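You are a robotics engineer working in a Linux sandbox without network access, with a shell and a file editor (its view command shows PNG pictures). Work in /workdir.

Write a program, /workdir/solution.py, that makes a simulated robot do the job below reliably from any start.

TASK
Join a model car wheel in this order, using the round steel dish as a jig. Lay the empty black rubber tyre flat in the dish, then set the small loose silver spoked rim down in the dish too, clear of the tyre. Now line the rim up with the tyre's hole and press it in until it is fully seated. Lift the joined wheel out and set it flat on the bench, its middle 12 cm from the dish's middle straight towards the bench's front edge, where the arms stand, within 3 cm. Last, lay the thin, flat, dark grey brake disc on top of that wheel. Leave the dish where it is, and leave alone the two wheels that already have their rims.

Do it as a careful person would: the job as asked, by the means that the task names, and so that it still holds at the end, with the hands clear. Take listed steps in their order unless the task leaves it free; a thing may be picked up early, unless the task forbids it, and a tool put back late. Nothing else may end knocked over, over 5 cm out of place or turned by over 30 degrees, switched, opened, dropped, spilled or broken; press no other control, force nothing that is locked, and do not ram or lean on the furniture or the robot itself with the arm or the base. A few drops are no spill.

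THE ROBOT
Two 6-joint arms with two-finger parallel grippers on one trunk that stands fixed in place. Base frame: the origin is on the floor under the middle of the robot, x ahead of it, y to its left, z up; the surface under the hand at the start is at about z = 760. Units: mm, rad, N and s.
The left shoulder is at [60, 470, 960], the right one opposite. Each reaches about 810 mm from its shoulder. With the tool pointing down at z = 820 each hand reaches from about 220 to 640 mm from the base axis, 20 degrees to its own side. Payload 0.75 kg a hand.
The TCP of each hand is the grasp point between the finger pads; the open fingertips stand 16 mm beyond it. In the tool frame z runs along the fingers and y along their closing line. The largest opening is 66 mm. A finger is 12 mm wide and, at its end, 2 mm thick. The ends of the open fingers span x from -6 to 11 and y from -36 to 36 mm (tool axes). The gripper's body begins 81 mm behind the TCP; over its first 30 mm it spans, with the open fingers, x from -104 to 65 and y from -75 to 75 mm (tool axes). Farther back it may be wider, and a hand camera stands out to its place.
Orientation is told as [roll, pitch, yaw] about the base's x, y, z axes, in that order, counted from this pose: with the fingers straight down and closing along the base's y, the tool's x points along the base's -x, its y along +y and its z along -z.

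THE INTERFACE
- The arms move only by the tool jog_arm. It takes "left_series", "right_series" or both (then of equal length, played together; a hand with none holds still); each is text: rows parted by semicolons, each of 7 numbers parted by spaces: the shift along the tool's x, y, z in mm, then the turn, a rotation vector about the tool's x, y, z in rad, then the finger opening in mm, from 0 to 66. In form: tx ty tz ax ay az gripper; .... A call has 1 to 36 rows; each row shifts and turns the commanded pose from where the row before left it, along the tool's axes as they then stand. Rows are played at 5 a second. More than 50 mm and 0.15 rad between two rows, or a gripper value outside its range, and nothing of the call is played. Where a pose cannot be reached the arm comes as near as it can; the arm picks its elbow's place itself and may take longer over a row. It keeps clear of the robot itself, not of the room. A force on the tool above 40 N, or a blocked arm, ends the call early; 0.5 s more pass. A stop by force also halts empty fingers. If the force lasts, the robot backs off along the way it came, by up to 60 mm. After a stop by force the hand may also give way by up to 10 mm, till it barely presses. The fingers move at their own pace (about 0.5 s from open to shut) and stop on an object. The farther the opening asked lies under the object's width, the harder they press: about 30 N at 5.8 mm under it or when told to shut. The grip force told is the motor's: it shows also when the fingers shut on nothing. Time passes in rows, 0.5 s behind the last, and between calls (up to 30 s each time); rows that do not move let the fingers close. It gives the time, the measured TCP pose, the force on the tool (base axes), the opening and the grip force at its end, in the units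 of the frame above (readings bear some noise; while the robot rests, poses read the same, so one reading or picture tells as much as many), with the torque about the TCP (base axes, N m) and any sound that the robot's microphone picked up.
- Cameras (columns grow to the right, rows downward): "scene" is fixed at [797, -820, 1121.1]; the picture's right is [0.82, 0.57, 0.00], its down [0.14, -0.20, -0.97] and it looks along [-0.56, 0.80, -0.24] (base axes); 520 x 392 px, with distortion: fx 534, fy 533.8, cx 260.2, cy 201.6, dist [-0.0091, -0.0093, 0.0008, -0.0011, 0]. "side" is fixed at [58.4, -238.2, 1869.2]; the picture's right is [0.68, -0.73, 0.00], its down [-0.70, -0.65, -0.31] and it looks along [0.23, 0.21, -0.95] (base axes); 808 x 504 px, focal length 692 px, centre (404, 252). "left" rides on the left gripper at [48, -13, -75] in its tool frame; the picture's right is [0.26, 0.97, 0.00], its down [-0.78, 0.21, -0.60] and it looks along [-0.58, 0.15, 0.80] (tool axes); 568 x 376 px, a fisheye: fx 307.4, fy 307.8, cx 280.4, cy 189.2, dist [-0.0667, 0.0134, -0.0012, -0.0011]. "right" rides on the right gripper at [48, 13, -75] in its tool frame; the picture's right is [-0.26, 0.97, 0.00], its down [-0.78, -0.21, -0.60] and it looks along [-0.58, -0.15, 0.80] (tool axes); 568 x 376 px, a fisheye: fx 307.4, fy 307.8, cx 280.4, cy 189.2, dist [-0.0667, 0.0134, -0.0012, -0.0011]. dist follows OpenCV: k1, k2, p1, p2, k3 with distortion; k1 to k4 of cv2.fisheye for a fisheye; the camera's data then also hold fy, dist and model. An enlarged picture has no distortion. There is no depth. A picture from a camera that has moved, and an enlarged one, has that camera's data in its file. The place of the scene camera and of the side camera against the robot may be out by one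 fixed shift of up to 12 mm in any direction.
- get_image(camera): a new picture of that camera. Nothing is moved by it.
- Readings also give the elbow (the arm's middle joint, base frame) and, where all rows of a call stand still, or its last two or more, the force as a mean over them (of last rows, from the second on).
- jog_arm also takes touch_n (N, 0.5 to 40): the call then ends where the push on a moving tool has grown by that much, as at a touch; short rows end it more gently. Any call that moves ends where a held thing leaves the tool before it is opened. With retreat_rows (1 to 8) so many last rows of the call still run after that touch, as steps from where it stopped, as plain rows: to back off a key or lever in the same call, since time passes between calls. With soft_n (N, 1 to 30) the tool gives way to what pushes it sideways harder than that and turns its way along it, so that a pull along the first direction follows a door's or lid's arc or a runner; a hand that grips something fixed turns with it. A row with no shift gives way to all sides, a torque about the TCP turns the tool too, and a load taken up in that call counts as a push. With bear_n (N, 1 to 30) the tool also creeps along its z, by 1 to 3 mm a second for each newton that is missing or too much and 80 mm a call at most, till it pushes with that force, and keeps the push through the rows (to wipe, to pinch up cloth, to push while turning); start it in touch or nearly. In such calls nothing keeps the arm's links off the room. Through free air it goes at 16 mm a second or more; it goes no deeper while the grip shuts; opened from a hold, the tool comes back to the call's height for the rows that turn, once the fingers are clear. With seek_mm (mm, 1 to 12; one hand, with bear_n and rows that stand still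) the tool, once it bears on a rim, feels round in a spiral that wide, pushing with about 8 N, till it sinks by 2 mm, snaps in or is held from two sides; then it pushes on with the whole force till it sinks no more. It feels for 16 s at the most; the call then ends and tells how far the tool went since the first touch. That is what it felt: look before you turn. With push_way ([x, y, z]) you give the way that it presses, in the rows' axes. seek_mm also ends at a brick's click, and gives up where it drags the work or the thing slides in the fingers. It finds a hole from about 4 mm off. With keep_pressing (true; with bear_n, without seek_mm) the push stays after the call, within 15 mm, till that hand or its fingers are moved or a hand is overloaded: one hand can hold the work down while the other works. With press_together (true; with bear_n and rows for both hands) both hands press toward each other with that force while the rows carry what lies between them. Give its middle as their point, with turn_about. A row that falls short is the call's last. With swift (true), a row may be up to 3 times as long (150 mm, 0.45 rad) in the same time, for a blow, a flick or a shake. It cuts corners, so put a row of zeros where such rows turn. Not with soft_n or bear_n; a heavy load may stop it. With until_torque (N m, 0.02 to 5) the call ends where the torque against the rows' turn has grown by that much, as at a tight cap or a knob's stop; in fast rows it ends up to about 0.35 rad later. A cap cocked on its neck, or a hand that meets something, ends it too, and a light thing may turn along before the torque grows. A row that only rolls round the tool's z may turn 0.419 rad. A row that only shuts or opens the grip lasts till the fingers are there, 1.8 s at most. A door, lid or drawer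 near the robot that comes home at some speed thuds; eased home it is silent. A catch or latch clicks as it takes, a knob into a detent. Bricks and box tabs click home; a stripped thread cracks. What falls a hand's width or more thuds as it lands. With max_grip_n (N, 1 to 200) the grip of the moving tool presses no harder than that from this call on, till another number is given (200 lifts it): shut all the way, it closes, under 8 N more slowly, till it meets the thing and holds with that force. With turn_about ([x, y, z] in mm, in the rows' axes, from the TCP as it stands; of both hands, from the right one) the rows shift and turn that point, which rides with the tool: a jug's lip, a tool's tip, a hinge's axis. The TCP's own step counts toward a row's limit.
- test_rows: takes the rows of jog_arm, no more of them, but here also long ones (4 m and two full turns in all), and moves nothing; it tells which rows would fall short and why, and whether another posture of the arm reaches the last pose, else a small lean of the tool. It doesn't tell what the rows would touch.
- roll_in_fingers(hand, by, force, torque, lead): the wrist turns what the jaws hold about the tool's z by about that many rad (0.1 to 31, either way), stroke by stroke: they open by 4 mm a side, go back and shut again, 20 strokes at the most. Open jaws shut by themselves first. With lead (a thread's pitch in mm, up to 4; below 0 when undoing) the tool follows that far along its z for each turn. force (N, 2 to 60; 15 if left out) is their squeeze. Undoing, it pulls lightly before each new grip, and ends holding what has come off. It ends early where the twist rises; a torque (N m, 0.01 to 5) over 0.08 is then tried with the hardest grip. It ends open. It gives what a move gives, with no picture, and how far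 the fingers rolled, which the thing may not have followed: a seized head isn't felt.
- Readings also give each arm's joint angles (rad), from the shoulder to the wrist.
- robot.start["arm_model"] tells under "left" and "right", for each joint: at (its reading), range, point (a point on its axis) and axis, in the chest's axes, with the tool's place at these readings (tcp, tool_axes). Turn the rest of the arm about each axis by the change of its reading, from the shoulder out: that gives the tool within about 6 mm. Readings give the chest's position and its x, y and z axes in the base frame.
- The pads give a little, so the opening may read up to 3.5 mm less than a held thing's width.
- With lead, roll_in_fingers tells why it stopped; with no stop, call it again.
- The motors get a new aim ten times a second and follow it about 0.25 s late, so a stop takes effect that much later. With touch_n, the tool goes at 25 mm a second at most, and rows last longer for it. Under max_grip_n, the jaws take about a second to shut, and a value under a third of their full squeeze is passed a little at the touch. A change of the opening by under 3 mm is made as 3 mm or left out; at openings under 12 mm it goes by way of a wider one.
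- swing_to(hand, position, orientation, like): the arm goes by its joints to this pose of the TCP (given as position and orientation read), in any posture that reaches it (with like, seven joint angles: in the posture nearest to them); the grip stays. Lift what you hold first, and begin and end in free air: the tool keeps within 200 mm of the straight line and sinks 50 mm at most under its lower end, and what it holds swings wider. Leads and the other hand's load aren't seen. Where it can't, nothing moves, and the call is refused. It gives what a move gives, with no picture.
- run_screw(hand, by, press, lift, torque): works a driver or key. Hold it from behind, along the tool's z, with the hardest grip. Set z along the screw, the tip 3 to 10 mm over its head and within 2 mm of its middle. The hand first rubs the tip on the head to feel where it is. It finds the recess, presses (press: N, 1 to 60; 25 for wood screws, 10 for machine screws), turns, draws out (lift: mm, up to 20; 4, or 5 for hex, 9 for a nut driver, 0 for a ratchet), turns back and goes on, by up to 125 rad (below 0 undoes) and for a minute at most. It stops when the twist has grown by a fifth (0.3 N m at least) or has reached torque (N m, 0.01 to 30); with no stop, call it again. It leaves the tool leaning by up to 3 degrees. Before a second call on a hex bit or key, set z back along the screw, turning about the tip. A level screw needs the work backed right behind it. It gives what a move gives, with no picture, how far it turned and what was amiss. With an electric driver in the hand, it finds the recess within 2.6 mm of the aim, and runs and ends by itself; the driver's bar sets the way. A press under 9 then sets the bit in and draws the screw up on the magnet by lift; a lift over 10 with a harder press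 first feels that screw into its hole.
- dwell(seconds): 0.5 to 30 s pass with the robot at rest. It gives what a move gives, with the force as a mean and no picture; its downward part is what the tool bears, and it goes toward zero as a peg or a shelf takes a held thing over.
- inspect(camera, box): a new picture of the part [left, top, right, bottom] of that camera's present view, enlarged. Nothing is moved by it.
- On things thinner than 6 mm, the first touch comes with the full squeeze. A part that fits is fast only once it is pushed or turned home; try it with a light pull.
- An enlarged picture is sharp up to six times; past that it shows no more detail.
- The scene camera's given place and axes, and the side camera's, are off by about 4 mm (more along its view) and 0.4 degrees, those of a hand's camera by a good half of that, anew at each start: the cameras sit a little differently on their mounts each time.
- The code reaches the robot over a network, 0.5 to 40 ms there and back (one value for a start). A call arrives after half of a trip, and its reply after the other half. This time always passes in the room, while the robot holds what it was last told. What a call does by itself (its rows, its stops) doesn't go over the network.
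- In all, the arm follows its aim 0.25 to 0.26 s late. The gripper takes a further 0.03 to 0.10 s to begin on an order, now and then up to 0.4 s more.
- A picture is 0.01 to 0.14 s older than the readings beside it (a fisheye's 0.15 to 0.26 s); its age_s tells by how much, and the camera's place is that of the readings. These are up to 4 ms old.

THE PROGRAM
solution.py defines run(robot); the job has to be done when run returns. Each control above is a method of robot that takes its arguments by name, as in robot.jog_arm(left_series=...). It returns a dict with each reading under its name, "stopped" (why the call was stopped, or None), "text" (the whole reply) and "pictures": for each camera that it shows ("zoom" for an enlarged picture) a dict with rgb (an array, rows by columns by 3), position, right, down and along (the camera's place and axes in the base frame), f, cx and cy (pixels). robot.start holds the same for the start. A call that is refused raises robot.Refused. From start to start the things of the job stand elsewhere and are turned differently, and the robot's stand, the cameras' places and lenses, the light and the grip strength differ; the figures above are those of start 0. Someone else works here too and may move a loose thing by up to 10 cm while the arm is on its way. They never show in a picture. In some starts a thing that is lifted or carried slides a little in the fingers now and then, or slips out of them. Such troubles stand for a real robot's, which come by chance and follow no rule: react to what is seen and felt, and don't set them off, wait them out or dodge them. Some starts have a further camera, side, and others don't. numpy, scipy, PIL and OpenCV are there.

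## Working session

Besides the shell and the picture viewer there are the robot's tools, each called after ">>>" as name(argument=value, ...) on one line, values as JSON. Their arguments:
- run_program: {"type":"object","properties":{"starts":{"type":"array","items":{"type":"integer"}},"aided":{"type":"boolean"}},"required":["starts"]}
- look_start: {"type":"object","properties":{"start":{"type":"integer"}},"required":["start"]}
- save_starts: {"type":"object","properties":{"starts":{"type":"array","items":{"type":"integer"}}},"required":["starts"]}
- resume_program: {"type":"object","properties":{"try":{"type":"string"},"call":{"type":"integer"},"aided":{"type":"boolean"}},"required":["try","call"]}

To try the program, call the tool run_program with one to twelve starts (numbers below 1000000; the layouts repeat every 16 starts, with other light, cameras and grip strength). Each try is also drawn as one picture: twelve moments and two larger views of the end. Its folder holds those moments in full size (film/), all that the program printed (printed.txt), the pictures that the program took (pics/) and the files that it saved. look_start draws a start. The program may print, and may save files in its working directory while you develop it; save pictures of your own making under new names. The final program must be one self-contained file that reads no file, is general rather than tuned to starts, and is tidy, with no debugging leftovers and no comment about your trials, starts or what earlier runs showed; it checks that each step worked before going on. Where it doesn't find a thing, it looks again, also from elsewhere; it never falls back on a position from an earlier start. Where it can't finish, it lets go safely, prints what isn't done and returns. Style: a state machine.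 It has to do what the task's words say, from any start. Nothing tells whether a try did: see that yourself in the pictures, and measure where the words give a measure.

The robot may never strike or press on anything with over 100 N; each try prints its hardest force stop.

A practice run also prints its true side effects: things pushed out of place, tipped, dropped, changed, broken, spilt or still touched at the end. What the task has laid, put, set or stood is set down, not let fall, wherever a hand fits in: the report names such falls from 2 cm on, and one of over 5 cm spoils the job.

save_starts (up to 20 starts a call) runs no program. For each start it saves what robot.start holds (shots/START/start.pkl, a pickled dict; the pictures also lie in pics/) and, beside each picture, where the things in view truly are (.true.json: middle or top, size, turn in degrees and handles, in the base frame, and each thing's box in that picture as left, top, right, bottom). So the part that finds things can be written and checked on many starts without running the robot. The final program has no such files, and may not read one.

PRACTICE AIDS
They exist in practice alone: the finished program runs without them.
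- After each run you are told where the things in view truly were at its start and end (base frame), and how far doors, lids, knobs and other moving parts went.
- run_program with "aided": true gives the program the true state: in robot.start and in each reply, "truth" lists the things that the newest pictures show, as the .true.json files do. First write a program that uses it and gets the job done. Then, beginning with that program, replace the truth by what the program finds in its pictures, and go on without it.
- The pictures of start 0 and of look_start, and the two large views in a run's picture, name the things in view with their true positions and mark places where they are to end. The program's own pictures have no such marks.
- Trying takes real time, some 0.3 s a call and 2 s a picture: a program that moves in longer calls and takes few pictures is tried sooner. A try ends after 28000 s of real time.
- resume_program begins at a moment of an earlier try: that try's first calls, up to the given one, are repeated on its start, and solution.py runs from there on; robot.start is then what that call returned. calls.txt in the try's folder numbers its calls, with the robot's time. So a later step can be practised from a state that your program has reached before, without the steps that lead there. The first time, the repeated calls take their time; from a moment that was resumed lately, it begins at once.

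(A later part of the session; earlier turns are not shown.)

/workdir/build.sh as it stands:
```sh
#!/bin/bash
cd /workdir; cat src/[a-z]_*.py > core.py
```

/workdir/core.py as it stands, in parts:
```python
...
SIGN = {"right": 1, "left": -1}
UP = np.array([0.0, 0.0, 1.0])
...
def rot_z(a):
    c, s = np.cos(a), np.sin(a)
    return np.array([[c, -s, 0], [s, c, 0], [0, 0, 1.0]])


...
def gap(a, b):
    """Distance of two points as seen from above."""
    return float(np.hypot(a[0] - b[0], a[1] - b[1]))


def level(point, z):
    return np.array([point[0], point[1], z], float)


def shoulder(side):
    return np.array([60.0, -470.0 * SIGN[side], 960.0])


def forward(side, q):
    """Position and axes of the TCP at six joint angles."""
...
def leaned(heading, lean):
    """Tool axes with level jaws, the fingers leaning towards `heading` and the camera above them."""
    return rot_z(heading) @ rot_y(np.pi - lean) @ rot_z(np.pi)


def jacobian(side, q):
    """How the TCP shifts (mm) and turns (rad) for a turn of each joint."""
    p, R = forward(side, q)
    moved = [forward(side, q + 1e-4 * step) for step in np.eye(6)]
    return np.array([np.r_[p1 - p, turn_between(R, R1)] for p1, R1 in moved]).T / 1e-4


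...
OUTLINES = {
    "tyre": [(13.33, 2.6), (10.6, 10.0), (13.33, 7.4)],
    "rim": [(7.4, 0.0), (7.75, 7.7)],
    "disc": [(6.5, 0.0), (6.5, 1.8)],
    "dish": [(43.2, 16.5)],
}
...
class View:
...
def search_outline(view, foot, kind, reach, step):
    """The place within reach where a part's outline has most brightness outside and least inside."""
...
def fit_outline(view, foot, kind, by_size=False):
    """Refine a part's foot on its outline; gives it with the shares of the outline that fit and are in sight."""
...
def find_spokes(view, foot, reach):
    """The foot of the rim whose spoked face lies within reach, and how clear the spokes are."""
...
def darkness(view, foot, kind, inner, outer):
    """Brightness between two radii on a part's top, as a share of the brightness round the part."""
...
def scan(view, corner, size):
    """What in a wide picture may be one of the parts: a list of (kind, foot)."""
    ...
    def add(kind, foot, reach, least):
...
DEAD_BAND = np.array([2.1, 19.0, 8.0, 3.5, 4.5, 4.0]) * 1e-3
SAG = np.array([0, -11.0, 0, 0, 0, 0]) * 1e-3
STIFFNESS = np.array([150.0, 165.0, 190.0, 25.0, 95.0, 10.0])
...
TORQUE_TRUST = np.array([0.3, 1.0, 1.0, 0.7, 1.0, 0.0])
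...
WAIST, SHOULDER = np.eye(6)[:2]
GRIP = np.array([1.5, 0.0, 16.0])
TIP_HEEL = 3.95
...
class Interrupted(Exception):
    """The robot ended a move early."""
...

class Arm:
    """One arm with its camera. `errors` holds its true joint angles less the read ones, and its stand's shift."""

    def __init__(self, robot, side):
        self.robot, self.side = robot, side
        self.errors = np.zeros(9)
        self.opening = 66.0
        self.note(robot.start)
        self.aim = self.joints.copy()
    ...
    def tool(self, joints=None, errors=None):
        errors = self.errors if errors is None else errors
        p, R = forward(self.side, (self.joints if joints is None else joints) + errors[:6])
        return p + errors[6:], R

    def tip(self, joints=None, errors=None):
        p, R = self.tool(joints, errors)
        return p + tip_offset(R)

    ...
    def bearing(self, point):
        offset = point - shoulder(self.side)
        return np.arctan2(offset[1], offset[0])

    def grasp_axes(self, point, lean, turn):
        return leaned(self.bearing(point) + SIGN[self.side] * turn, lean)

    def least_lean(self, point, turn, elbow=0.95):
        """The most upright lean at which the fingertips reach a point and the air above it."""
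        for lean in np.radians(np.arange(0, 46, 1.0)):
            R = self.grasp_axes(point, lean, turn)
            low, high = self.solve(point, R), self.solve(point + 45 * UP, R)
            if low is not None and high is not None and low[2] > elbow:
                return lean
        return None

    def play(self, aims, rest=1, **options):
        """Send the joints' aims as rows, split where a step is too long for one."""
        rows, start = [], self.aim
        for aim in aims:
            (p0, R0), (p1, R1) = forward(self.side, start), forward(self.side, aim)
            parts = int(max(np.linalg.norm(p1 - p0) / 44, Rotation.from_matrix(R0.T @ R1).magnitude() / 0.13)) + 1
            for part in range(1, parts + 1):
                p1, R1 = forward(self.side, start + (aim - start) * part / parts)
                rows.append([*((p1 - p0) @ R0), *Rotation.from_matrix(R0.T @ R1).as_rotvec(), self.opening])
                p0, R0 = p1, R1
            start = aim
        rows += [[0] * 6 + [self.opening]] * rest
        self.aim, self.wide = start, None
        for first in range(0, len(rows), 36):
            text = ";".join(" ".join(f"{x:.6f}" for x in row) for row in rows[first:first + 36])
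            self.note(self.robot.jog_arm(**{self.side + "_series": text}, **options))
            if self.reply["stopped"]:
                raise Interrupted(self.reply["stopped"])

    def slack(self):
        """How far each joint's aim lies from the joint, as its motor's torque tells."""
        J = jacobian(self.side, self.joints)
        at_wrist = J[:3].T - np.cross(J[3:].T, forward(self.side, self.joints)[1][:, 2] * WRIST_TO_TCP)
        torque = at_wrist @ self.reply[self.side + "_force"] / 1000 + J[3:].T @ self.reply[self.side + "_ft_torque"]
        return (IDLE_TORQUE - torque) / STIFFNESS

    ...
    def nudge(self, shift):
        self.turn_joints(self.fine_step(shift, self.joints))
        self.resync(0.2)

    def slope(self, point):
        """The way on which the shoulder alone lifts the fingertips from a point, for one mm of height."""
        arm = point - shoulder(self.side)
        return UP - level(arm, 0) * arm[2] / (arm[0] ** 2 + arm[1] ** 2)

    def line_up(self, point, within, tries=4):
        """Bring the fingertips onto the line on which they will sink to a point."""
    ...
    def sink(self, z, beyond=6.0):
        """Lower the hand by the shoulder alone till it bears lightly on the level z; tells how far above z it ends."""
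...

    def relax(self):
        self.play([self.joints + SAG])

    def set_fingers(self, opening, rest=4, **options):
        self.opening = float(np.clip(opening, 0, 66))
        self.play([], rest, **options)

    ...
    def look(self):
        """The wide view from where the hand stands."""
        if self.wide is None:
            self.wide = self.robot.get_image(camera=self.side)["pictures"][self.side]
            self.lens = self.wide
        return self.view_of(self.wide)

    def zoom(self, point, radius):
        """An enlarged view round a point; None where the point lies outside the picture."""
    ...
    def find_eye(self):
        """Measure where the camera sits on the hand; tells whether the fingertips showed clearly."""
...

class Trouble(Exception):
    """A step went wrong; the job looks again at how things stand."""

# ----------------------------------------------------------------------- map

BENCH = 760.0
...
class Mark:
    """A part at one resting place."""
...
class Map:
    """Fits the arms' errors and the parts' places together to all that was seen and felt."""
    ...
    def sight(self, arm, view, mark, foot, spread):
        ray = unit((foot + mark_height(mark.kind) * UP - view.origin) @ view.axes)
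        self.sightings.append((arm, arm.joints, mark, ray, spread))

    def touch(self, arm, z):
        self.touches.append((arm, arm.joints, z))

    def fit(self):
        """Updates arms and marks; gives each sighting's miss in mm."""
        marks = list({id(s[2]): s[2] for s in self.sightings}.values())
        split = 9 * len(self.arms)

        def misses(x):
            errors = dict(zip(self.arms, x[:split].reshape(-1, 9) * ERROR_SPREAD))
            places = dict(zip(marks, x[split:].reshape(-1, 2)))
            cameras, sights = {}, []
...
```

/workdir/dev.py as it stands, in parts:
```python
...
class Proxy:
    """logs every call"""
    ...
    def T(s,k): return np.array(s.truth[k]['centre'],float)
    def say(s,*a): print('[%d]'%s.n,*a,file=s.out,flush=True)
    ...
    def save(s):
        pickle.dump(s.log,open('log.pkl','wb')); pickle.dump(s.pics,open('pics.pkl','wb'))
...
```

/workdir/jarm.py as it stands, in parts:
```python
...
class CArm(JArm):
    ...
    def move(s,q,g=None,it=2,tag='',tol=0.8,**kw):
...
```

```bash
cd /workdir && python3 - <<'E'
s=open('src/c_arm.py').read()
a=s.index('GRIP = np.array'); b=s.index('class Arm:')
s=s[:a]+'''TIP_CORNER = np.array([-2.45, 0.0, 16.0])
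TIP_HALF_WIDTH = 4.95
TIPS_BOX = [170, 50, 400, 200]


class Trouble(Exception):
    """A step went wrong, or the robot ended a move early."""


def tip_offset(R):
    """From the TCP to the grip's middle, level with the fingertips' lowest corner and nearer to it as they lean."""
    slant = abs(R[2, 0])
    heel = TIP_HALF_WIDTH * np.exp(-slant / 0.4)
    return R @ TIP_CORNER + heel * (R[:, 0] - slant * UP)


'''+s[b:]
s=s[:s.index('\n\nclass Trouble(Exception):\n    """A step went wrong; the job')]+'\n'
s=s.replace('''            if self.reply["stopped"]:
                raise Interrupted(self.reply["stopped"])
''','''            if self.reply["stopped"]:
                self.aim = self.joints + SAG + self.slack() * (TORQUE_TRUST > 0)
                raise Trouble(self.reply["stopped"])
''')
s=s.replace('''    def relax(self):
''','''    def sweep(self, distance):
        """Swing the hand sideways by the waist alone, to the left for a distance above zero."""
        turn = abs(distance) / gap(self.tip(), shoulder(self.side))
        way = WAIST * SIGN[self.side] * np.sign(distance)
        self.play([self.joints + SAG + way * (DEAD_BAND + turn * share) * (share > 0)
                   for share in np.linspace(0, 1, 5)])

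    def push_down(self, forces):
        """Aim the joints so that their springs press the fingertips straight down, with each force in turn."""
        J = jacobian(self.side, self.joints)
        levers = (J[:3].T + np.cross(J[3:].T, tip_offset(forward(self.side, self.joints)[1]))) / 1000
        self.play([self.joints + SAG - force * levers[:, 2] / STIFFNESS for force in forces], rest=3)
        return self.reply[self.side + "_force"][2]

    def relax(self):
''')
s=s.replace('''    def least_lean(self, point, turn, elbow=0.95):
        """The most upright lean at which the fingertips reach a point and the air above it."""
        for lean in np.radians(np.arange(0, 46, 1.0)):
            R = self.grasp_axes(point, lean, turn)''','''    def least_lean(self, point, elbow=0.95):
        """The most upright lean at which the fingertips reach a point and the air above it, the elbow well bent."""
        for lean in np.radians(np.arange(0, 50, 1.0)):
            R = self.grasp_axes(point, lean)''').replace('''                return lean
        return None
''','''                return lean
        return np.inf
''').replace('''    def grasp_axes(self, point, lean, turn):
        return leaned(self.bearing(point) + SIGN[self.side] * turn, lean)''','''    def grasp_axes(self, point, lean):
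        return leaned(self.bearing(point) + SIGN[self.side] * JAW_TURN, lean)''').replace("TIP_CORNER = np","JAW_TURN = 0.3\nTIP_CORNER = np",1)
s=s.replace('''            self.lens = self.wide
''','')
open('src/c_arm.py','w').write(s)
s=open('src/d_map.py').read()
s=s.replace('''    def fit(self):''','''    def forget(self, count):
        """Keep only the first sightings; the later ones may show a part that was on the move."""
        del self.sightings[count:]
        self.fit()

    def fit(self):''')
open('src/d_map.py','w').write(s)
E
cat > src/e_find.py <<'E'


# -------------------------------------------------------------------- search

FLOOR = BENCH + 3.7
FLOOR_RADIUS = 28.5
AREA = np.array([200.0, -350.0, BENCH]), (410, 700)
PARKING = np.array([330.0, 350.0, 900.0])
LOOKOUTS = np.array([[350, 190, 860], [460, 90, 850], [430, -10, 880], [330, 20, 850.0]])
MORE_LOOKOUTS = np.array([[440, 240, 840], [280, 100, 830], [380, 70, 820], [520, 130, 830], [300, 270, 840.0]])
LOOKOUT_LEAN = 0.5


def measure(arm, kind, guess, reach):
    """Look closely for a part within reach of a guess; gives the view and its foot, or None."""
    view = arm.look() if kind == "dish" else arm.zoom(guess + 5 * UP, OUTLINES[kind][0][0] + reach + 5)
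    if view is None:
        return None
    if kind == "rim":
        foot, clarity = find_spokes(view, guess, reach)
        dbg("   measure rim", foot - guess, clarity)
        return (view, foot) if clarity > 0.28 else None
    foot, fits, in_sight = fit_outline(view, search_outline(view, guess, kind, reach, 0.7), kind)
    dbg("   measure", kind, foot - guess, fits, in_sight)
    return (view, foot) if fits > max(0.18, 0.6 * in_sight) and gap(foot, guess) < 1.5 * reach else None


def is_loose(view, kind, foot):
    """Tells an empty tyre, a bare rim and the disc from each other and from a finished wheel."""
    if kind == "rim":
        return darkness(view, foot - 2 * UP, "tyre", 10.5, 12.5) > 0.3
    return kind == "dish" or find_spokes(view, foot, 2)[1] < 0.25


class Search:
    """Knows where the parts lie, and looks for those that are missing."""

    def __init__(self, robot):
        self.arms = [Arm(robot, "left"), Arm(robot, "right")]
        self.map = Map(self.arms)
        self.marks = {}
        self.parked = set()
        self.looks = dict.fromkeys(self.arms, 0)
        self.eye_known = set()

    def own_side(self, arm, point):
        return point * [1, -SIGN[arm.side], 1]

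    def park(self, arm):
        if arm not in self.parked:
            self.rise(arm)
            point = self.own_side(arm, PARKING)
            arm.go(point, arm.grasp_axes(point, 0), pace=40)
            self.parked.add(arm)

    def use(self, arm):
        """Make room for one arm."""
        for other in self.arms:
            if other is not arm:
                self.park(other)
        self.parked.discard(arm)

    def rise(self, arm, z=BENCH + 45):
        if arm.tip()[2] < z - 8:
            arm.go(level(arm.tip(), z), pace=10)

    def ground(self, point):
        """The point on what lies under it: the dish's floor or the bench."""
        inside = "dish" in self.marks and gap(point, self.marks["dish"].foot) < FLOOR_RADIUS + 5
        return level(point, FLOOR if inside else BENCH)

    def record(self, arm, kind, view, foot, gate, spread=0.3):
        """Add a sighting to a part's mark; outside the gate the part has been moved and gets a new one."""
        if kind not in self.marks or gap(foot, self.marks[kind].foot) > gate:
            self.marks[kind] = Mark(kind, foot)
        self.map.sight(arm, view, self.marks[kind], foot, spread)

    def look_from(self, arm, point, kinds):
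        """Take a hand to a lookout and note which of these kinds of part its camera sees."""
        self.use(arm)
        self.rise(arm)
        arm.opening = 40.0
        arm.go(point, arm.grasp_axes(point, max(LOOKOUT_LEAN, arm.least_lean(point))), pace=40)
        if arm not in self.eye_known and arm.find_eye():
            self.eye_known.add(arm)
        gate = 60 if self.looks[arm] < 3 else 20
        self.looks[arm] += 1
        found = scan(arm.look(), *AREA)
        dbg("look", arm.side, point, arm in self.eye_known, [(k, f[:2].round()) for k, f in found])
        for kind in kinds:
            guesses = [(foot if kind == "dish" else self.ground(foot), 6) for k, foot in found if k == kind]
            if kind in self.marks:
                guesses = [g for g in guesses if gap(g[0], self.marks[kind].foot) < gate]
            elif kind != "dish" and "dish" in self.marks and self.looks[arm] > len(LOOKOUTS):
                guesses.append((self.ground(self.marks["dish"].foot), FLOOR_RADIUS - OUTLINES[kind][0][0] + 2))
            for guess, reach in guesses:
                seen = measure(arm, kind, guess, reach)
                if seen and is_loose(*seen[:1], kind, seen[1]):
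                    self.record(arm, kind, *seen, gate, 0.4)
                    break
        if self.map.sightings:
            self.map.fit()

    def survey(self):
        for arm in self.arms[::-1]:
            for point in LOOKOUTS:
                self.look_from(arm, self.own_side(arm, point), OUTLINES)

    def find(self, kind, near=None):
        """A part's mark; if it has none, look round the place where it was last, then everywhere."""
        lookouts = [(arm, self.own_side(arm, p)) for arm in self.arms for p in np.vstack([MORE_LOOKOUTS, LOOKOUTS])]
        if near is not None:
            lookouts.sort(key=lambda lookout: gap(lookout[1], near) + 60 * (lookout[0] in self.parked))
        for arm, point in lookouts:
            if kind in self.marks:
                break
            self.look_from(arm, point, ["dish", kind] if kind != "dish" else [kind])
        if kind not in self.marks:
            raise Trouble(f"the {kind} is nowhere to be seen")
        return self.marks[kind]
E
cat > src/f_job.py <<'E'


# ----------------------------------------------------------------------- job

WIDTH = {"tyre": 25.6, "rim": 14.1, "disc": 12.5}
TYRE_HEIGHT = 10.0
CARRY = BENCH + 28
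MOST_LEAN = np.radians(33)
TYRE_PLACE, RIM_PLACE = 12.0, -14.0
GOAL_OFFSET = np.array([-120.0, 0.0, 0.0])
RIM_SHOWING = 4.5
RIM_TILT = np.radians(10)


class Job(Search):
    """The task as a state machine: each state does one step, checks it and names the next."""

    def __init__(self, robot):
        super().__init__(robot)
        self.fitter = None
        self.held = None
        self.last_seen = {}

    # Handling

    def locate(self, kind):
        return self.find(kind, self.last_seen.get(kind))

    def lose(self, kind, near):
        self.marks.pop(kind, None)
        self.last_seen[kind] = near

    def hover(self, arm, kind, R, heights):
        """Close in on a part from above, looking at it again from each height."""
        mark, count = self.marks[kind], len(self.map.sightings)
        self.use(arm)
        if gap(arm.tip(), mark.foot) > 12:
            self.rise(arm, CARRY + 6)
        for height in heights:
            arm.go(mark.foot + height * UP, R, pace=25)
            seen = measure(arm, kind, mark.foot, 8 if height > 25 else 4)
            if not seen:
                self.lose(kind, mark.foot)
                self.map.forget(count)
                raise Trouble(f"the {kind} isn't where it was")
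            self.map.sight(arm, seen[0], mark, seen[1], 0.25)
            self.map.fit()
        return mark.foot

    def touch_down(self, arm, point, R, within=0.9):
        """Bring the fingertips down lightly on a point; tells how far above it they came to rest."""
        arm.go(point + 5 * arm.slope(point), R, pace=10)
        arm.line_up(point, within)
        rest = arm.sink(point[2])
        dbg("  down", arm.tip() - point, (arm.slack() * 1000).round())
        arm.relax()
        return rest

    def shut_on(self, arm, kind):
        arm.set_fingers(WIDTH[kind] - 5)
        dbg("  grip", kind, arm.width)
        self.last_seen[kind] = self.marks.pop(kind).foot
        if abs(arm.width - WIDTH[kind]) > 2:
            arm.set_fingers(WIDTH[kind] + 10)
            raise Trouble(f"the fingers missed the {kind}")
        self.held = arm, kind

    def in_fingers(self, arm, kind, under=0.0):
        """Check that a part is still held; gives the way from the fingertips to its foot."""
        self.last_seen[kind] = arm.tip()
        seen = abs(arm.width - WIDTH[kind]) < 2 and measure(arm, kind, arm.tip() - under * UP, 4)
        if not seen:
            raise Trouble(f"the {kind} doesn't sit right in the fingers")
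        return seen[1] - arm.tip()

    def pick(self, arm, kind, lean):
        foot = self.marks[kind].foot
        R = arm.grasp_axes(foot, lean)
        arm.opening = WIDTH[kind] + 12
        self.hover(arm, kind, R, (40, 15))
        rest = self.touch_down(arm, foot, R)
        seen = measure(arm, kind, foot, 4)
        if not seen or gap(seen[1], arm.tip()) > 3.5 or rest > 5:
            self.lose(kind, foot)
            raise Trouble(f"the fingers didn't come down round the {kind}")
        self.map.touch(arm, foot[2])
        self.map.fit()
        self.shut_on(arm, kind)
        arm.go(level(arm.tip(), CARRY), R, pace=10)

    def put(self, arm, kind, point, lean):
        """Set the held part down with its foot on a point and draw the fingers off it."""
        R = arm.grasp_axes(point, lean)
        arm.go(level(point, CARRY), R, pace=20)
        self.touch_down(arm, point - self.in_fingers(arm, kind), R)
        self.last_seen[kind] = point
        arm.set_fingers(arm.width + 7)
        self.held = None
        arm.go(level(arm.tip(), BENCH + 40), R, pace=10)

    def confirm(self, arm, kind, point):
        """Check that a part lies flat near a point, and mark it."""
        seen = measure(arm, kind, point, 6)
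        if not seen:
            raise Trouble(f"the {kind} doesn't lie flat where it was put")
        self.record(arm, kind, *seen, 0)

    def lean_for(self, arm, *points):
        return max(arm.least_lean(point) for point in points)

    def bring(self, arm, kind, point):
        """Carry a part to a point; the other hand first moves it nearer if it lies too far for this one."""
        foot = self.locate(kind).foot
        if arm.least_lean(foot) > MOST_LEAN:
            other = self.arms[arm is self.arms[0]]
            self.carry(other, kind, self.free_spot(kind))
        self.carry(arm, kind, point)

    def carry(self, arm, kind, point):
        lean = self.lean_for(arm, self.marks[kind].foot, point)
        if lean > 1.2 * MOST_LEAN:
            raise Trouble(f"the {kind} lies out of reach")
        dbg("carry", kind, arm.side, self.marks[kind].foot, point, lean * 57.3)
        self.pick(arm, kind, lean)
        self.put(arm, kind, point, lean)
        self.confirm(arm, kind, point)

    def free_spot(self, kind):
        """A place in front of the dish that both hands reach and that no other part is near."""
        dish = self.marks["dish"].foot
        taken = [m.foot for k, m in self.marks.items() if k != kind] + [self.goal()] * (kind == "disc")
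        spots = [np.array([dish[0] - ahead, y, BENCH]) for ahead in (105, 145, 185) for y in range(-60, 61, 30)]
        return max(spots, key=lambda spot: min(70, *(gap(spot, p) for p in taken)) - 0.1 * abs(spot[1]))

    def in_dish(self, arm, along):
        """A place on the dish's floor, on the line along which this hand points."""
        dish = self.locate("dish").foot
        return level(dish, FLOOR) + along * arm.grasp_axes(dish, 0)[:, 0]

    def goal(self):
        return self.locate("dish").foot + GOAL_OFFSET

    def let_go(self):
        """After trouble: set down what is held, open the fingers and lift them clear."""
        if self.held:
            arm, kind = self.held
            self.held = None
            self.lose(kind, arm.tip())
            if arm.width > WIDTH[kind] - 3:
                self.touch_down(arm, self.ground(arm.tip()), None)
            arm.set_fingers(WIDTH[kind] + 8)
        for arm in self.arms:
            self.rise(arm)

    # States

    def look_round(self):
        self.survey()
        feet = {kind: self.locate(kind).foot for kind in OUTLINES}
        dbg("survey", feet, [(a.errors[:6] * 57.3, a.errors[6:]) for a in self.arms])

        def strain(arm):
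            at_dish = arm.least_lean(self.in_dish(arm, TYRE_PLACE), elbow=1.1)
            return max(at_dish, min(self.lean_for(arm, feet["tyre"], feet["rim"]), MOST_LEAN))

        self.fitter = min(self.arms, key=strain)
        return self.lay_tyre

    def lay_tyre(self):
        self.bring(self.fitter, "tyre", self.in_dish(self.fitter, TYRE_PLACE))
        return self.set_rim

    def set_rim(self):
        self.bring(self.fitter, "rim", self.in_dish(self.fitter, RIM_PLACE))
        return self.insert_rim

    def take_rim_high(self, arm, R):
        """Grip the rim by its upper half and lift it; gives how much of it shows below the fingertips."""
        arm.opening = WIDTH["rim"] + 10
        foot = self.hover(arm, "rim", R, (30, 15))
        point = foot + RIM_SHOWING * UP
        arm.go(point + 1.5 * UP, R, pace=8)
        for _ in range(14):
            miss = point - arm.tip()
            dbg("  settle", miss)
            if abs(miss[2]) < 0.8 and gap(point, arm.tip()) < 1.3:
                break
            arm.nudge(miss)
        self.shut_on(arm, "rim")
        return arm.tip()[2] - FLOOR

    def hook_in(self, arm, R, showing):
        """Dip the tilted rim's low edge into the hole and draw the tyre along by it, which centres the two."""
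        tyre = self.marks["tyre"].foot
        top = FLOOR + TYRE_HEIGHT
        arm.go(level(tyre, top + showing + 7), R, pace=8)
        held = self.in_fingers(arm, "rim", showing)
        seen = measure(arm, "tyre", tyre, 6)
        if not seen:
            raise Trouble("the tyre isn't where it was")
        self.record(arm, "tyre", *seen, 0)
        hole = level(seen[1], top)
        left = rot_z(arm.bearing(hole))[:, 1]
        way = np.sign((self.marks["dish"].foot - hole) @ left)
        tilt = Rotation.from_rotvec(np.cross(UP, way * left) * RIM_TILT).as_matrix()
        point = hole - 1.7 * way * left - tilt @ held
        dbg("hook", way, showing)
        self.touch_down(arm, point, tilt @ R, within=0.6)
        dbg_state(self, arm, R, held, "sunk")
        arm.sweep(4.7 * way)
        dbg_state(self, arm, R, held, "swept")
        depth = -arm.sink(point[2] - 3) + 3
        arm.relax()
        dbg_state(self, arm, R, held, "sunk2")
        return depth

    def insert_rim(self):
        arm = self.fitter
        self.locate("rim")
        tyre = self.locate("tyre").foot
        R = arm.grasp_axes(tyre, min(arm.least_lean(tyre, elbow=1.1), MOST_LEAN))
        showing = self.take_rim_high(arm, R)
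        R = arm.tool()[1]
        arm.go(level(arm.tip(), FLOOR + TYRE_HEIGHT + showing + 7), R, pace=8)
        for attempt in range(8):
            depth = self.hook_in(arm, R, showing)
            dbg("depth", depth, showing)
            if depth > showing - 2.2 and not dbg_again(attempt):
                break
            arm.go(arm.tip() + (depth + 7) * UP, pace=8)
        else:
            raise Trouble("the rim doesn't find the hole")
        arm.set_fingers(WIDTH["rim"] + 5)
        self.held = None
        self.lose("tyre", arm.tip())
        arm.go(level(arm.tip(), FLOOR + 30), R, pace=8)
        self.confirm(arm, "tyre", level(arm.tip(), FLOOR))
        dbg_truth("released")
        return self.press_rim

    def press_rim(self):
        arm = self.fitter
        tyre = self.locate("tyre").foot
        R = arm.grasp_axes(tyre, arm.least_lean(tyre))
        self.hover(arm, "tyre", R, (28,))
        dbg("hub", measure(arm, "rim", tyre + 2 * UP, 4) is None)
        arm.set_fingers(0)
        self.touch_down(arm, tyre + TYRE_HEIGHT * UP, R)
        for forces in ((4, 8), (12, 16), (20, 24), (28, 32)):
            force = arm.push_down(forces)
            dbg("press", forces, arm.reply[arm.side + "_force"], arm.tip() - tyre, dbg_extra(arm))
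            dbg_truth("")
        arm.relax()
        arm.go(level(arm.tip(), FLOOR + 30), R, pace=8)
        arm.set_fingers(WIDTH["tyre"] + 12)
        self.confirm(arm, "tyre", tyre)
        return self.set_wheel

    def set_wheel(self):
        self.bring(self.fitter, "tyre", self.goal())
        dbg_truth("wheel")
        return self.lay_disc

    def lay_disc(self):
        disc, wheel = self.locate("disc").foot, self.locate("tyre").foot
        arm = min(self.arms, key=lambda a: self.lean_for(a, disc, wheel) + gap(disc, shoulder(a.side)) * 1e-5)
        lean = self.lean_for(arm, disc, wheel)
        self.pick(arm, "disc", lean)
        R = arm.grasp_axes(wheel, lean)
        self.hover(arm, "tyre", R, (28,))
        self.put(arm, "disc", wheel + TYRE_HEIGHT * UP, lean)
        measure(arm, "disc", wheel + TYRE_HEIGHT * UP, 5)
        dbg_truth("disc")
        return None

    def run(self):
        state, setbacks = self.look_round, 0
        while state and setbacks < 8:
            try:
                dbg("STATE", state.__name__)
                state = state()
            except (Trouble, self.arms[0].robot.Refused) as trouble:
                setbacks += 1
                print(f"{state.__name__}: {trouble}")
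                dbg("TROUBLE", trouble)
                self.let_go()
        for arm in self.arms:
            self.park(arm)
        if state:
            print(f"Not done: the job stopped at '{state.__name__}'.")


def run(robot):
    Job(robot).run()
E
./build.sh
cat > devrun.py <<'E'
import sys; sys.path.insert(0,'/workdir')
import core, traceback
from core import *
from dev import *
def fmt(a):
    if isinstance(a,(float,np.floating)): return '%.2f'%a
    if isinstance(a,dict): return '{'+', '.join('%s %s'%(k,fmt(v)) for k,v in a.items())+'}'
    if isinstance(a,(list,tuple)): return '('+' '.join(fmt(v) for v in a)+')'
    if isinstance(a,np.ndarray): return '['+' '.join('%.1f'%v for v in a.ravel())+']'
    return str(a)
def go(robot,repeat=0,J=Job):
    px=Proxy(robot)
    def dbg(*a):
        if a[0]=='STATE': px.tag=a[1]
        px.say(*map(fmt,a))
    def truth(name):
        if len(px.truth)==4: dbg('  truth',name,'rim-tyre',px.T('rim')-px.T('tyre'),'disc-tyre',px.T('disc')-px.T('tyre'),'tyre-dish',px.T('tyre')-px.T('dish'),'dish',px.T('dish'),'tilt',[px.truth[k].get('tilt') for k in('rim','tyre','disc')])
    def state(job,arm,R,held,name):
        c=arm.tip()+arm.tool()[1]@R.T@held; ty=job.marks['tyre'].foot; B=rot_z(arm.bearing(ty))
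        v=arm.zoom(ty+10*UP,24); f,q,sn=fit_outline(v,search_outline(v,ty,'tyre',7,.5),'tyre')
        dbg('  '+name,'depth %.1f'%(FLOOR+10-c[2]),'rel',((c-f)@B)[:2],'tyre',((f-ty)@B)[:2],'q%.2f/%.2f'%(q,sn),*((px.T('rim')-px.T('tyre'),px.truth['rim']['tilt'],px.truth['tyre']['tilt'],px.T('dish')[:2]) if px.truth else ()))
    core.dbg=dbg; core.dbg_truth=truth; core.dbg_state=state; core.dbg_again=lambda k:k<repeat
    core.dbg_extra=lambda A:A.reply['text'].split('chest axes')[1].split(']]')[1].strip()
    try:
        job=J(px); px.arms={a.side:a for a in job.arms}; job.run()
    finally: px.save()
E
cat > solution.py <<'E'
import sys; sys.path.insert(0,'/workdir')
import devrun
def run(robot): devrun.go(robot,repeat=3)
E
```

```text
(no output)
```

>>> run_program(starts=[4,1], aided=true)

```text
start 4: the program ran to its end; ended at 327 s after 258 calls; force stops 8, the hardest at 50 N; side effects: none; picture: runs/015_start4/film.png
truly, at the start (base frame, mm): front model tyre middle [352.0, 19.0, 765.0], turned -127.0 degrees; steel parts dish middle [473.0, -11.0, 768.0], turned -90.0 degrees; front silver model wheel middle [390.0, 100.0, 764.0], turned -90.0 degrees; bench front strip top [315.0, 50.0, 760.0], turned -90.0 degrees; grey brake disc middle [347.0, -200.0, 762.0], turned 117.0 degrees; steel tweezers middle [456.0, -250.0, 764.0], turned -90.0 degrees; tweezers leaf middle [452.0, -250.0, 763.0], turned to -0.0 degrees (shut 0.0, open 4.0); red cabin tub middle [506.0, 103.0, 771.0], turned -70.0 degrees; black chassis pan middle [667.0, -105.0, 770.0], turned -90.0 degrees; small clear bag middle [630.0, 38.0, 763.0]; red headlamp cover pair middle [658.0, 26.0, 761.0], turned -99.0 degrees; red car seat middle [625.0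, 251.0, 771.0], turned -150.0 degrees; instruction sheet middle [704.0, -237.0, 760.0], its own corners [[576.0, -146.0, 760.0], [575.0, -328.0, 760.0], [832.0, -328.0, 760.0], [833.0, -147.0, 760.0]], 100% lying open; model engine middle [718.0, -107.0, 774.0], turned -90.0 degrees; kit box lid middle [595.0, -432.0, 780.0], turned 0.0 degrees; left-hand red intake duct middle [647.0, 215.0, 765.0], turned -52.0 degrees
truly, at the end (base frame, mm): front model tyre middle [477.0, -8.0, 769.0], turned -137.0 degrees; steel parts dish middle [472.0, -14.0, 768.0], turned -89.0 degrees; front silver model wheel middle [477.0, -8.0, 769.0], turned -105.0 degrees; bench front strip top [315.0, 50.0, 760.0], turned -90.0 degrees; grey brake disc middle [347.0, -200.0, 762.0], turned 117.0 degrees; tweezers leaf middle [452.0, -250.0, 763.0], turned to -0.0 degrees (shut 0.0, open 4.0); steel tweezers middle [456.0, -250.0, 764.0], turned -90.0 degrees; grey sanding stick middle [465.0, 450.0, 762.0], turned -86.0 degrees; kit box lid middle [595.0, -432.0, 780.0], turned 0.0 degrees; red cabin tub middle [506.0, 103.0, 771.0], turned -70.0 degrees; red car seat middle [625.0, 251.0, 771.0], turned -150.0 degrees; steel paint stirrer middle [531.0, 628.0, 761.0], turned 0.0 degrees; left-hand red intake duct middle [647.0, 215.0, 765.0], turned -52.0 degrees; clear window piece middle [438.0, -689.0, 767.0], turned -170.0 degrees; blue decal card middle [675.0, 425.0, 760.0], turned -90.0 degrees; race number decal middle [681.0, 411.0, 761.0], turned -90.0 degrees
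truly, parts that move: tweezers leaf turns from 0 (shut) to 4 (open) degrees: -0 at the start, -0 to -0 on the way, -0 at the end
press_rim: stopped in row 2 (right hand): the force on the tool passed its limit at 40 N (the readings are from after the stop); the commanded pose is now the measured one
press_rim: stopped in row 3 (right hand): the force on the tool passed its limit at 40 N (the readings are from after the stop); the commanded pose is now the measured one
press_rim: stopped in row 4 (right hand): the force on the tool passed its limit at 41 N (the readings are from after the stop); the commanded pose is now the measured one
press_rim: stopped in row 3 (right hand): the force on the tool passed its limit at 40 N (the readings are from after the stop); the commanded pose is now the measured one
press_rim: stopped in row 4 (right hand): the force on the tool passed its limit at 50 N (the readings are from after the stop); the commanded pose is now the measured one
press_rim: stopped in row 3 (right hand): the force on the tool passed its limit at 45 N (the readings are from after the stop); the commanded pose is now the measured one
press_rim: stopped in row 3 (right hand): the force on the tool passed its limit at 45 N (the readings are from after the stop); the commanded pose is now the measured one
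press_rim: stopped in row 4 (right hand): the force on the tool passed its limit at 40 N (the readings are from after the stop); the commanded pose is now the measured one
Not done: the job stopped at 'press_rim'.

start 1: the program ran to its end; ended at 269 s after 160 calls; force stops 0; side effects: none; picture: runs/015_start1/film.png
truly, at the start (base frame, mm): front model tyre middle [284.0, 70.0, 765.0], turned -80.0 degrees; steel parts dish middle [490.0, -72.0, 768.0], turned -90.0 degrees; front silver model wheel middle [390.0, 100.0, 764.0], turned -90.0 degrees; bench front strip top [315.0, 50.0, 760.0], turned -90.0 degrees; grey brake disc middle [436.0, -157.0, 762.0], turned 32.0 degrees; red cabin tub middle [506.0, 102.0, 771.0], turned -70.0 degrees; tweezers leaf middle [451.0, -250.0, 763.0], turned to -0.0 degrees (shut 0.0, open 4.0); steel tweezers middle [456.0, -250.0, 764.0], turned -90.0 degrees; small clear bag middle [630.0, 38.0, 763.0]; red car seat middle [625.0, 251.0, 771.0], turned -150.0 degrees; left-hand red intake duct middle [647.0, 215.0, 765.0], turned -52.0 degrees; red headlamp cover pair middle [658.0, 25.0, 761.0], turned -99.0 degrees; toothpick middle [687.0, 30.0, 766.0], turned -171.0 degrees; toothpick middle [698.0, 86.0, 761.0], turned -100.0 degrees; red dashboard middle [693.0, 16.0, 769.0], turned -169.0 degrees; right-hand red intake duct middle [691.0, 251.0, 766.0], turned -64.0 degrees
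truly, at the end (base frame, mm): front model tyre middle [496.0, -61.0, 769.0], turned -119.0 degrees; steel parts dish middle [490.0, -73.0, 768.0], turned -90.0 degrees; front silver model wheel middle [390.0, 100.0, 764.0], turned -90.0 degrees; bench front strip top [315.0, 50.0, 760.0], turned -90.0 degrees; grey brake disc middle [436.0, -157.0, 762.0], turned 32.0 degrees; tweezers leaf middle [451.0, -250.0, 763.0], turned to -0.0 degrees (shut 0.0, open 4.0); steel tweezers middle [456.0, -250.0, 764.0], turned -90.0 degrees; grey sanding stick middle [465.0, 450.0, 762.0], turned -86.0 degrees; kit box lid middle [595.0, -432.0, 780.0], turned 0.0 degrees; red cabin tub middle [506.0, 102.0, 771.0], turned -70.0 degrees; red car seat middle [625.0, 251.0, 771.0], turned -150.0 degrees; steel paint stirrer middle [532.0, 628.0, 761.0], turned 0.0 degrees; left-hand red intake duct middle [647.0, 215.0, 765.0], turned -52.0 degrees; blue decal card middle [675.0, 425.0, 760.0], turned -90.0 degrees; race number decal middle [681.0, 411.0, 761.0], turned -90.0 degrees; open kit box middle [385.0, -715.0, 784.0], turned 180.0 degrees
truly, parts that move: tweezers leaf turns from 0 (shut) to 4 (open) degrees: -0 at the start, -0 to -0 on the way, -0 at the end
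lay_tyre: the tyre isn't where it was
lay_tyre: the tyre isn't where it was
lay_tyre: the fingers didn't come down round the tyre
lay_tyre: the fingers didn't come down round the tyre
lay_tyre: the fingers didn't come down round the tyre
lay_tyre: the tyre doesn't lie flat where it was put
lay_tyre: the tyre isn't where it was
lay_tyre: the tyre isn't where it was
Not done: the job stopped at 'lay_tyre'.
```

```bash
cd /workdir && cut -c1-200 runs/015_start4/log.txt | grep -v "measure" | head -100
```

```text
[0] STATE look_round
[4] look right [350.0 -190.0 860.0] True ((disc [347.0 -193.0]) (rim [347.0 -193.0]))
[8] look right [460.0 -90.0 850.0] True ((tyre [350.0 41.0]) (disc [339.0 -186.0]) (rim [395.0 130.0]) (rim [341.0 -185.0]) (rim [482.0 12.0]) (rim [593.0 -89.0]))
[13] look right [430.0 10.0 880.0] True ((disc [385.0 105.0]) (rim [390.0 101.0]) (rim [505.0 62.0]) (rim [605.0 -62.0]) (dish [472.0 -11.0]))
[16] look right [330.0 -20.0 850.0] True ((tyre [347.0 15.0]) (dish [465.0 -16.0]))
[21] look left [350.0 190.0 860.0] True ()
[23] look left [460.0 90.0 850.0] True ((tyre [347.0 6.0]))
[26] look left [430.0 -10.0 880.0] True ((disc [339.0 -231.0]) (rim [386.0 94.0]) (rim [350.0 16.0]) (rim [340.0 -227.0]) (dish [471.0 -16.0]))
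[29] look left [330.0 20.0 850.0] True ((tyre [354.0 15.0]) (rim [506.0 64.0]) (rim [492.0 24.0]))
[30] survey {tyre [346.5 15.0 760.0], rim [384.9 95.3 760.0], disc [339.8 -203.2 760.0], dish [466.4 -14.5 760.0]} (([-0.0 0.0 -0.0 -0.1 -0.1 -0.1] [0.1 -0.0 -0.0]) ([0.0 0.3 0.1 -1.8 2.0 -1.8] [-0.1 
[30] STATE lay_tyre
[30] carry tyre right [346.5 15.0 760.0] [471.4 -3.6 763.7] 17.00
[37]   down [0.5 1.2 -0.9] [3.0 36.0 5.0 3.0 1.0 -2.0]
[40]   grip tyre 25.20
[45]   down [1.8 -0.0 -0.7] [3.0 31.0 1.0 -3.0 5.0 -3.0]
[49] STATE set_rim
[49] carry rim right [386.1 96.0 760.0] [462.2 -27.2 763.7] 27.00
[57]   down [0.8 0.6 -0.0] [-2.0 31.0 6.0 5.0 3.0 6.0]
[60]   grip rim 14.20
[66]   down [-0.5 0.3 -0.7] [2.0 26.0 4.0 2.0 -3.0 5.0]
[70] STATE insert_rim
[75]   settle [1.4 -0.1 -1.7]
[76]   settle [-0.9 -0.9 -0.8]
[77]   settle [1.2 1.2 2.7]
[78]   settle [0.2 0.2 2.0]
[79]   settle [0.2 0.3 1.7]
[80]   settle [0.7 0.3 1.5]
[81]   settle [0.5 -0.0 0.9]
[82]   settle [0.2 -0.3 -1.0]
[83]   settle [-0.2 -0.1 -0.8]
[84]   settle [-0.4 -0.0 -0.7]
[85]   grip rim 13.90
[89] hook -1.00 4.81
[91]   down [-0.6 1.2 -2.0] [0.0 28.0 4.0 1.0 -4.0 3.0]
[93]   sunk depth 1.5 rel [-0.1 2.3] tyre [0.5 0.5] q0.53/0.56 [-1.0 2.0 8.0] 11 0 [473.0 -11.0]
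[95]   swept depth 0.5 rel [-0.2 -0.6] tyre [1.0 -0.2] q0.52/0.55 [1.0 -1.0 9.0] 11 0 [473.0 -11.0]
[98]   sunk2 depth 4.5 rel [-0.3 0.2] tyre [0.9 -0.8] q0.51/0.55 [0.0 -1.0 4.0] 11 3 [473.0 -11.0]
[98] depth 4.80 4.81
[102] hook -1.00 4.81
[104]   down [-0.6 -0.8 -2.2] [-0.0 25.0 -2.0 -2.0 4.0 -4.0]
[106]   sunk depth 2.5 rel [-0.3 0.3] tyre [-1.0 0.7] q0.53/0.55 [1.0 0.0 7.0] 11 0 [472.0 -11.0]
[108]   swept depth 2.6 rel [-0.4 -0.1] tyre [-1.6 -2.9] q0.52/0.55 [1.0 -1.0 7.0] 11 0 [472.0 -11.0]
[111]   sunk2 depth 4.4 rel [-0.0 -0.5] tyre [-2.6 -3.0] q0.39/0.55 [0.0 0.0 3.0] 11 10 [472.0 -11.0]
[111] depth 4.67 4.81
[115] hook 1.00 4.81
[118]   down [0.5 -1.1 -0.9] [-0.0 26.0 6.0 -3.0 -4.0 -5.0]
[120]   sunk depth 0.7 rel [0.1 -2.7] tyre [-0.6 -0.4] q0.56/0.56 [1.0 -2.0 8.0] 9 1 [472.0 -11.0]
[122]   swept depth 0.3 rel [0.2 -1.4] tyre [-1.1 0.9] q0.56/0.56 [1.0 0.0 8.0] 9 0 [471.0 -11.0]
[125]   sunk2 depth 2.2 rel [0.2 -0.2] tyre [-1.9 0.1] q0.54/0.54 [0.0 0.0 7.0] 10 0 [471.0 -11.0]
[125] depth 1.66 4.81
[129] hook -1.00 4.81
[132]   down [0.1 0.4 -1.4] [4.0 36.0 4.0 4.0 5.0 10.0]
[134]   sunk depth 1.3 rel [1.2 3.2] tyre [-1.1 -1.2] q0.51/0.53 [-1.0 3.0 8.0] 12 1 [471.0 -11.0]
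[136]   swept depth 1.3 rel [0.8 1.7] tyre [-0.6 -3.9] q0.52/0.53 [0.0 1.0 9.0] 12 0 [472.0 -11.0]
[139]   sunk2 depth 2.0 rel [0.2 1.5] tyre [0.9 -3.7] q0.52/0.53 [0.0 1.0 8.0] 13 0 [472.0 -10.0]
[139] depth 2.37 4.81
[143] hook 1.00 4.81
[146]   down [-0.5 0.1 -0.8] [-0.0 24.0 -5.0 1.0 4.0 0.0]
[148]   sunk depth 0.4 rel [0.4 -1.1] tyre [-0.6 -0.1] q0.56/0.56 [0.0 0.0 9.0] 10 0 [472.0 -11.0]
[150]   swept depth 0.1 rel [0.4 0.3] tyre [-0.5 3.1] q0.55/0.55 [0.0 0.0 9.0] 10 0 [472.0 -11.0]
[153]   sunk2 depth 3.7 rel [0.2 -0.5] tyre [-0.9 3.3] q0.40/0.56 [0.0 0.0 4.0] 9 4 [472.0 -11.0]
[153] depth 4.16 4.81
[156]   truth released rim-tyre [1.0 0.0 1.0] disc-tyre [-130.0 -195.0 -7.0] tyre-dish [5.0 6.0 1.0] dish [472.0 -11.0 768.0] tilt (0 0 0)
[156] STATE press_rim
[159] hub False
[166]   down [-0.1 0.4 -1.5] [1.0 29.0 17.0 4.0 -6.0 6.0]
[168] press (4 8) (3.40 3.30 9.80) [-0.0 0.4 9.2] 
[168]   truth  rim-tyre [0.0 0.0 1.0] disc-tyre [-131.0 -196.0 -7.0] tyre-dish [6.0 6.0 1.0] dish [472.0 -10.0 768.0] tilt (4 0 0)
[169] press (12 16) (14.40 15.20 21.00) [-0.3 0.1 7.6] heard: snap
[169]   truth  rim-tyre [0.0 0.0 0.0] disc-tyre [-130.0 -195.0 -7.0] tyre-dish [5.0 6.0 1.0] dish [472.0 -11.0 768.0] tilt (1 0 0)
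[170] press (20 24) (6.70 8.70 29.00) [-0.5 0.3 7.4] 
[170]   truth  rim-tyre [0.0 0.0 0.0] disc-tyre [-130.0 -195.0 -7.0] tyre-dish [5.0 6.0 1.0] dish [472.0 -11.0 768.0] tilt (1 0 0)
[172] STATE press_rim
[175] hub True
[179]   down [-0.8 -0.1 -1.8] [1.0 27.0 7.0 3.0 -5.0 2.0]
[181] press (4 8) (-12.20 -12.90 6.00) [-1.4 -0.5 8.2] stops so far: 1, the hardest at 40 N
[181]   truth  rim-tyre [0.0 0.0 0.0] disc-tyre [-132.0 -195.0 -7.0] tyre-dish [5.0 7.0 1.0] dish [474.0 -12.0 768.0] tilt (1 0 0)
[182] press (12 16) (13.20 14.80 20.80) [-1.4 -0.7 7.1] stops so far: 1, the hardest at 40 N
[182]   truth  rim-tyre [0.0 0.0 0.0] disc-tyre [-131.0 -194.0 -7.0] tyre-dish [5.0 6.0 1.0] dish [473.0 -12.0 768.0] tilt (3 0 0)
[184] STATE press_rim
[187] hub True
[190]   down [0.1 -0.1 -1.6] [-4.0 23.0 -2.0 3.0 -4.0 0.0]
[192] press (4 8) (14.40 14.80 9.30) [0.7 -1.1 8.0] stops so far: 2, the hardest at 40 N
[192]   truth  rim-tyre [0.0 0.0 0.0] disc-tyre [-132.0 -194.0 -7.0] tyre-dish [6.0 6.0 1.0] dish [473.0 -12.0 768.0] tilt (1 0 0)
[193] press (12 16) (16.70 18.20 18.20) [-0.1 -1.7 7.3] stops so far: 2, the hardest at 40 N
[193]   truth  rim-tyre [0.0 0.0 0.0] disc-tyre [-131.0 -194.0 -7.0] tyre-dish [5.0 7.0 1.0] dish [473.0 -13.0 768.0] tilt (3 0 0)
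[194] press (20 24) (8.80 9.90 28.10) [-0.2 -1.9 6.8] stops so far: 2, the hardest at 40 N
[194]   truth  rim-tyre [0.0 0.0 0.0] disc-tyre [-131.0 -194.0 -7.0] tyre-dish [5.0 7.0 1.0] dish [473.0 -13.0 768.0] tilt (4 0 0)
[196] STATE press_rim
[199] hub True
[203]   down [0.2 -0.6 -1.6] [2.0 21.0 6.0 3.0 -5.0 3.0]
[205] press (4 8) (1.40 2.80 7.30) [-0.4 -2.3 8.0] stops so far: 3, the hardest at 41 N
[205]   truth  rim-tyre [0.0 0.0 0.0] disc-tyre [-130.0 -192.0 -7.0] tyre-dish [5.0 6.0 1.0] dish [472.0 -14.0 768.0] tilt (1 0 0)
[206] press (12 16) (18.70 21.00 18.00) [-0.7 -2.9 7.4] stops so far: 3, the hardest at 41 N
[206]   truth  rim-tyre [0.0 0.0 0.0] disc-tyre [-130.0 -192.0 -7.0] tyre-dish [5.0 7.0 1.0] dish [472.0 -15.0 768.0] tilt (2 0 0)
[208] STATE press_rim
[211] hub True
[215]   down [-0.2 0.1 -1.6] [5.0 22.0 -0.0 -2.0 -1.0 -1.0]
[217] press (4 8) (-7.80 -7.70 7.40) [1.1 -0.8 8.1] stops so far: 4, the hardest at 41 N
[217]   truth  rim-tyre [0.0 0.0 0.0] disc-tyre [-130.0 -192.0 -7.0] tyre-dish [5.0 7.0 1.0] dish [472.0 -15.0 768.0] tilt (0 0 0)
```

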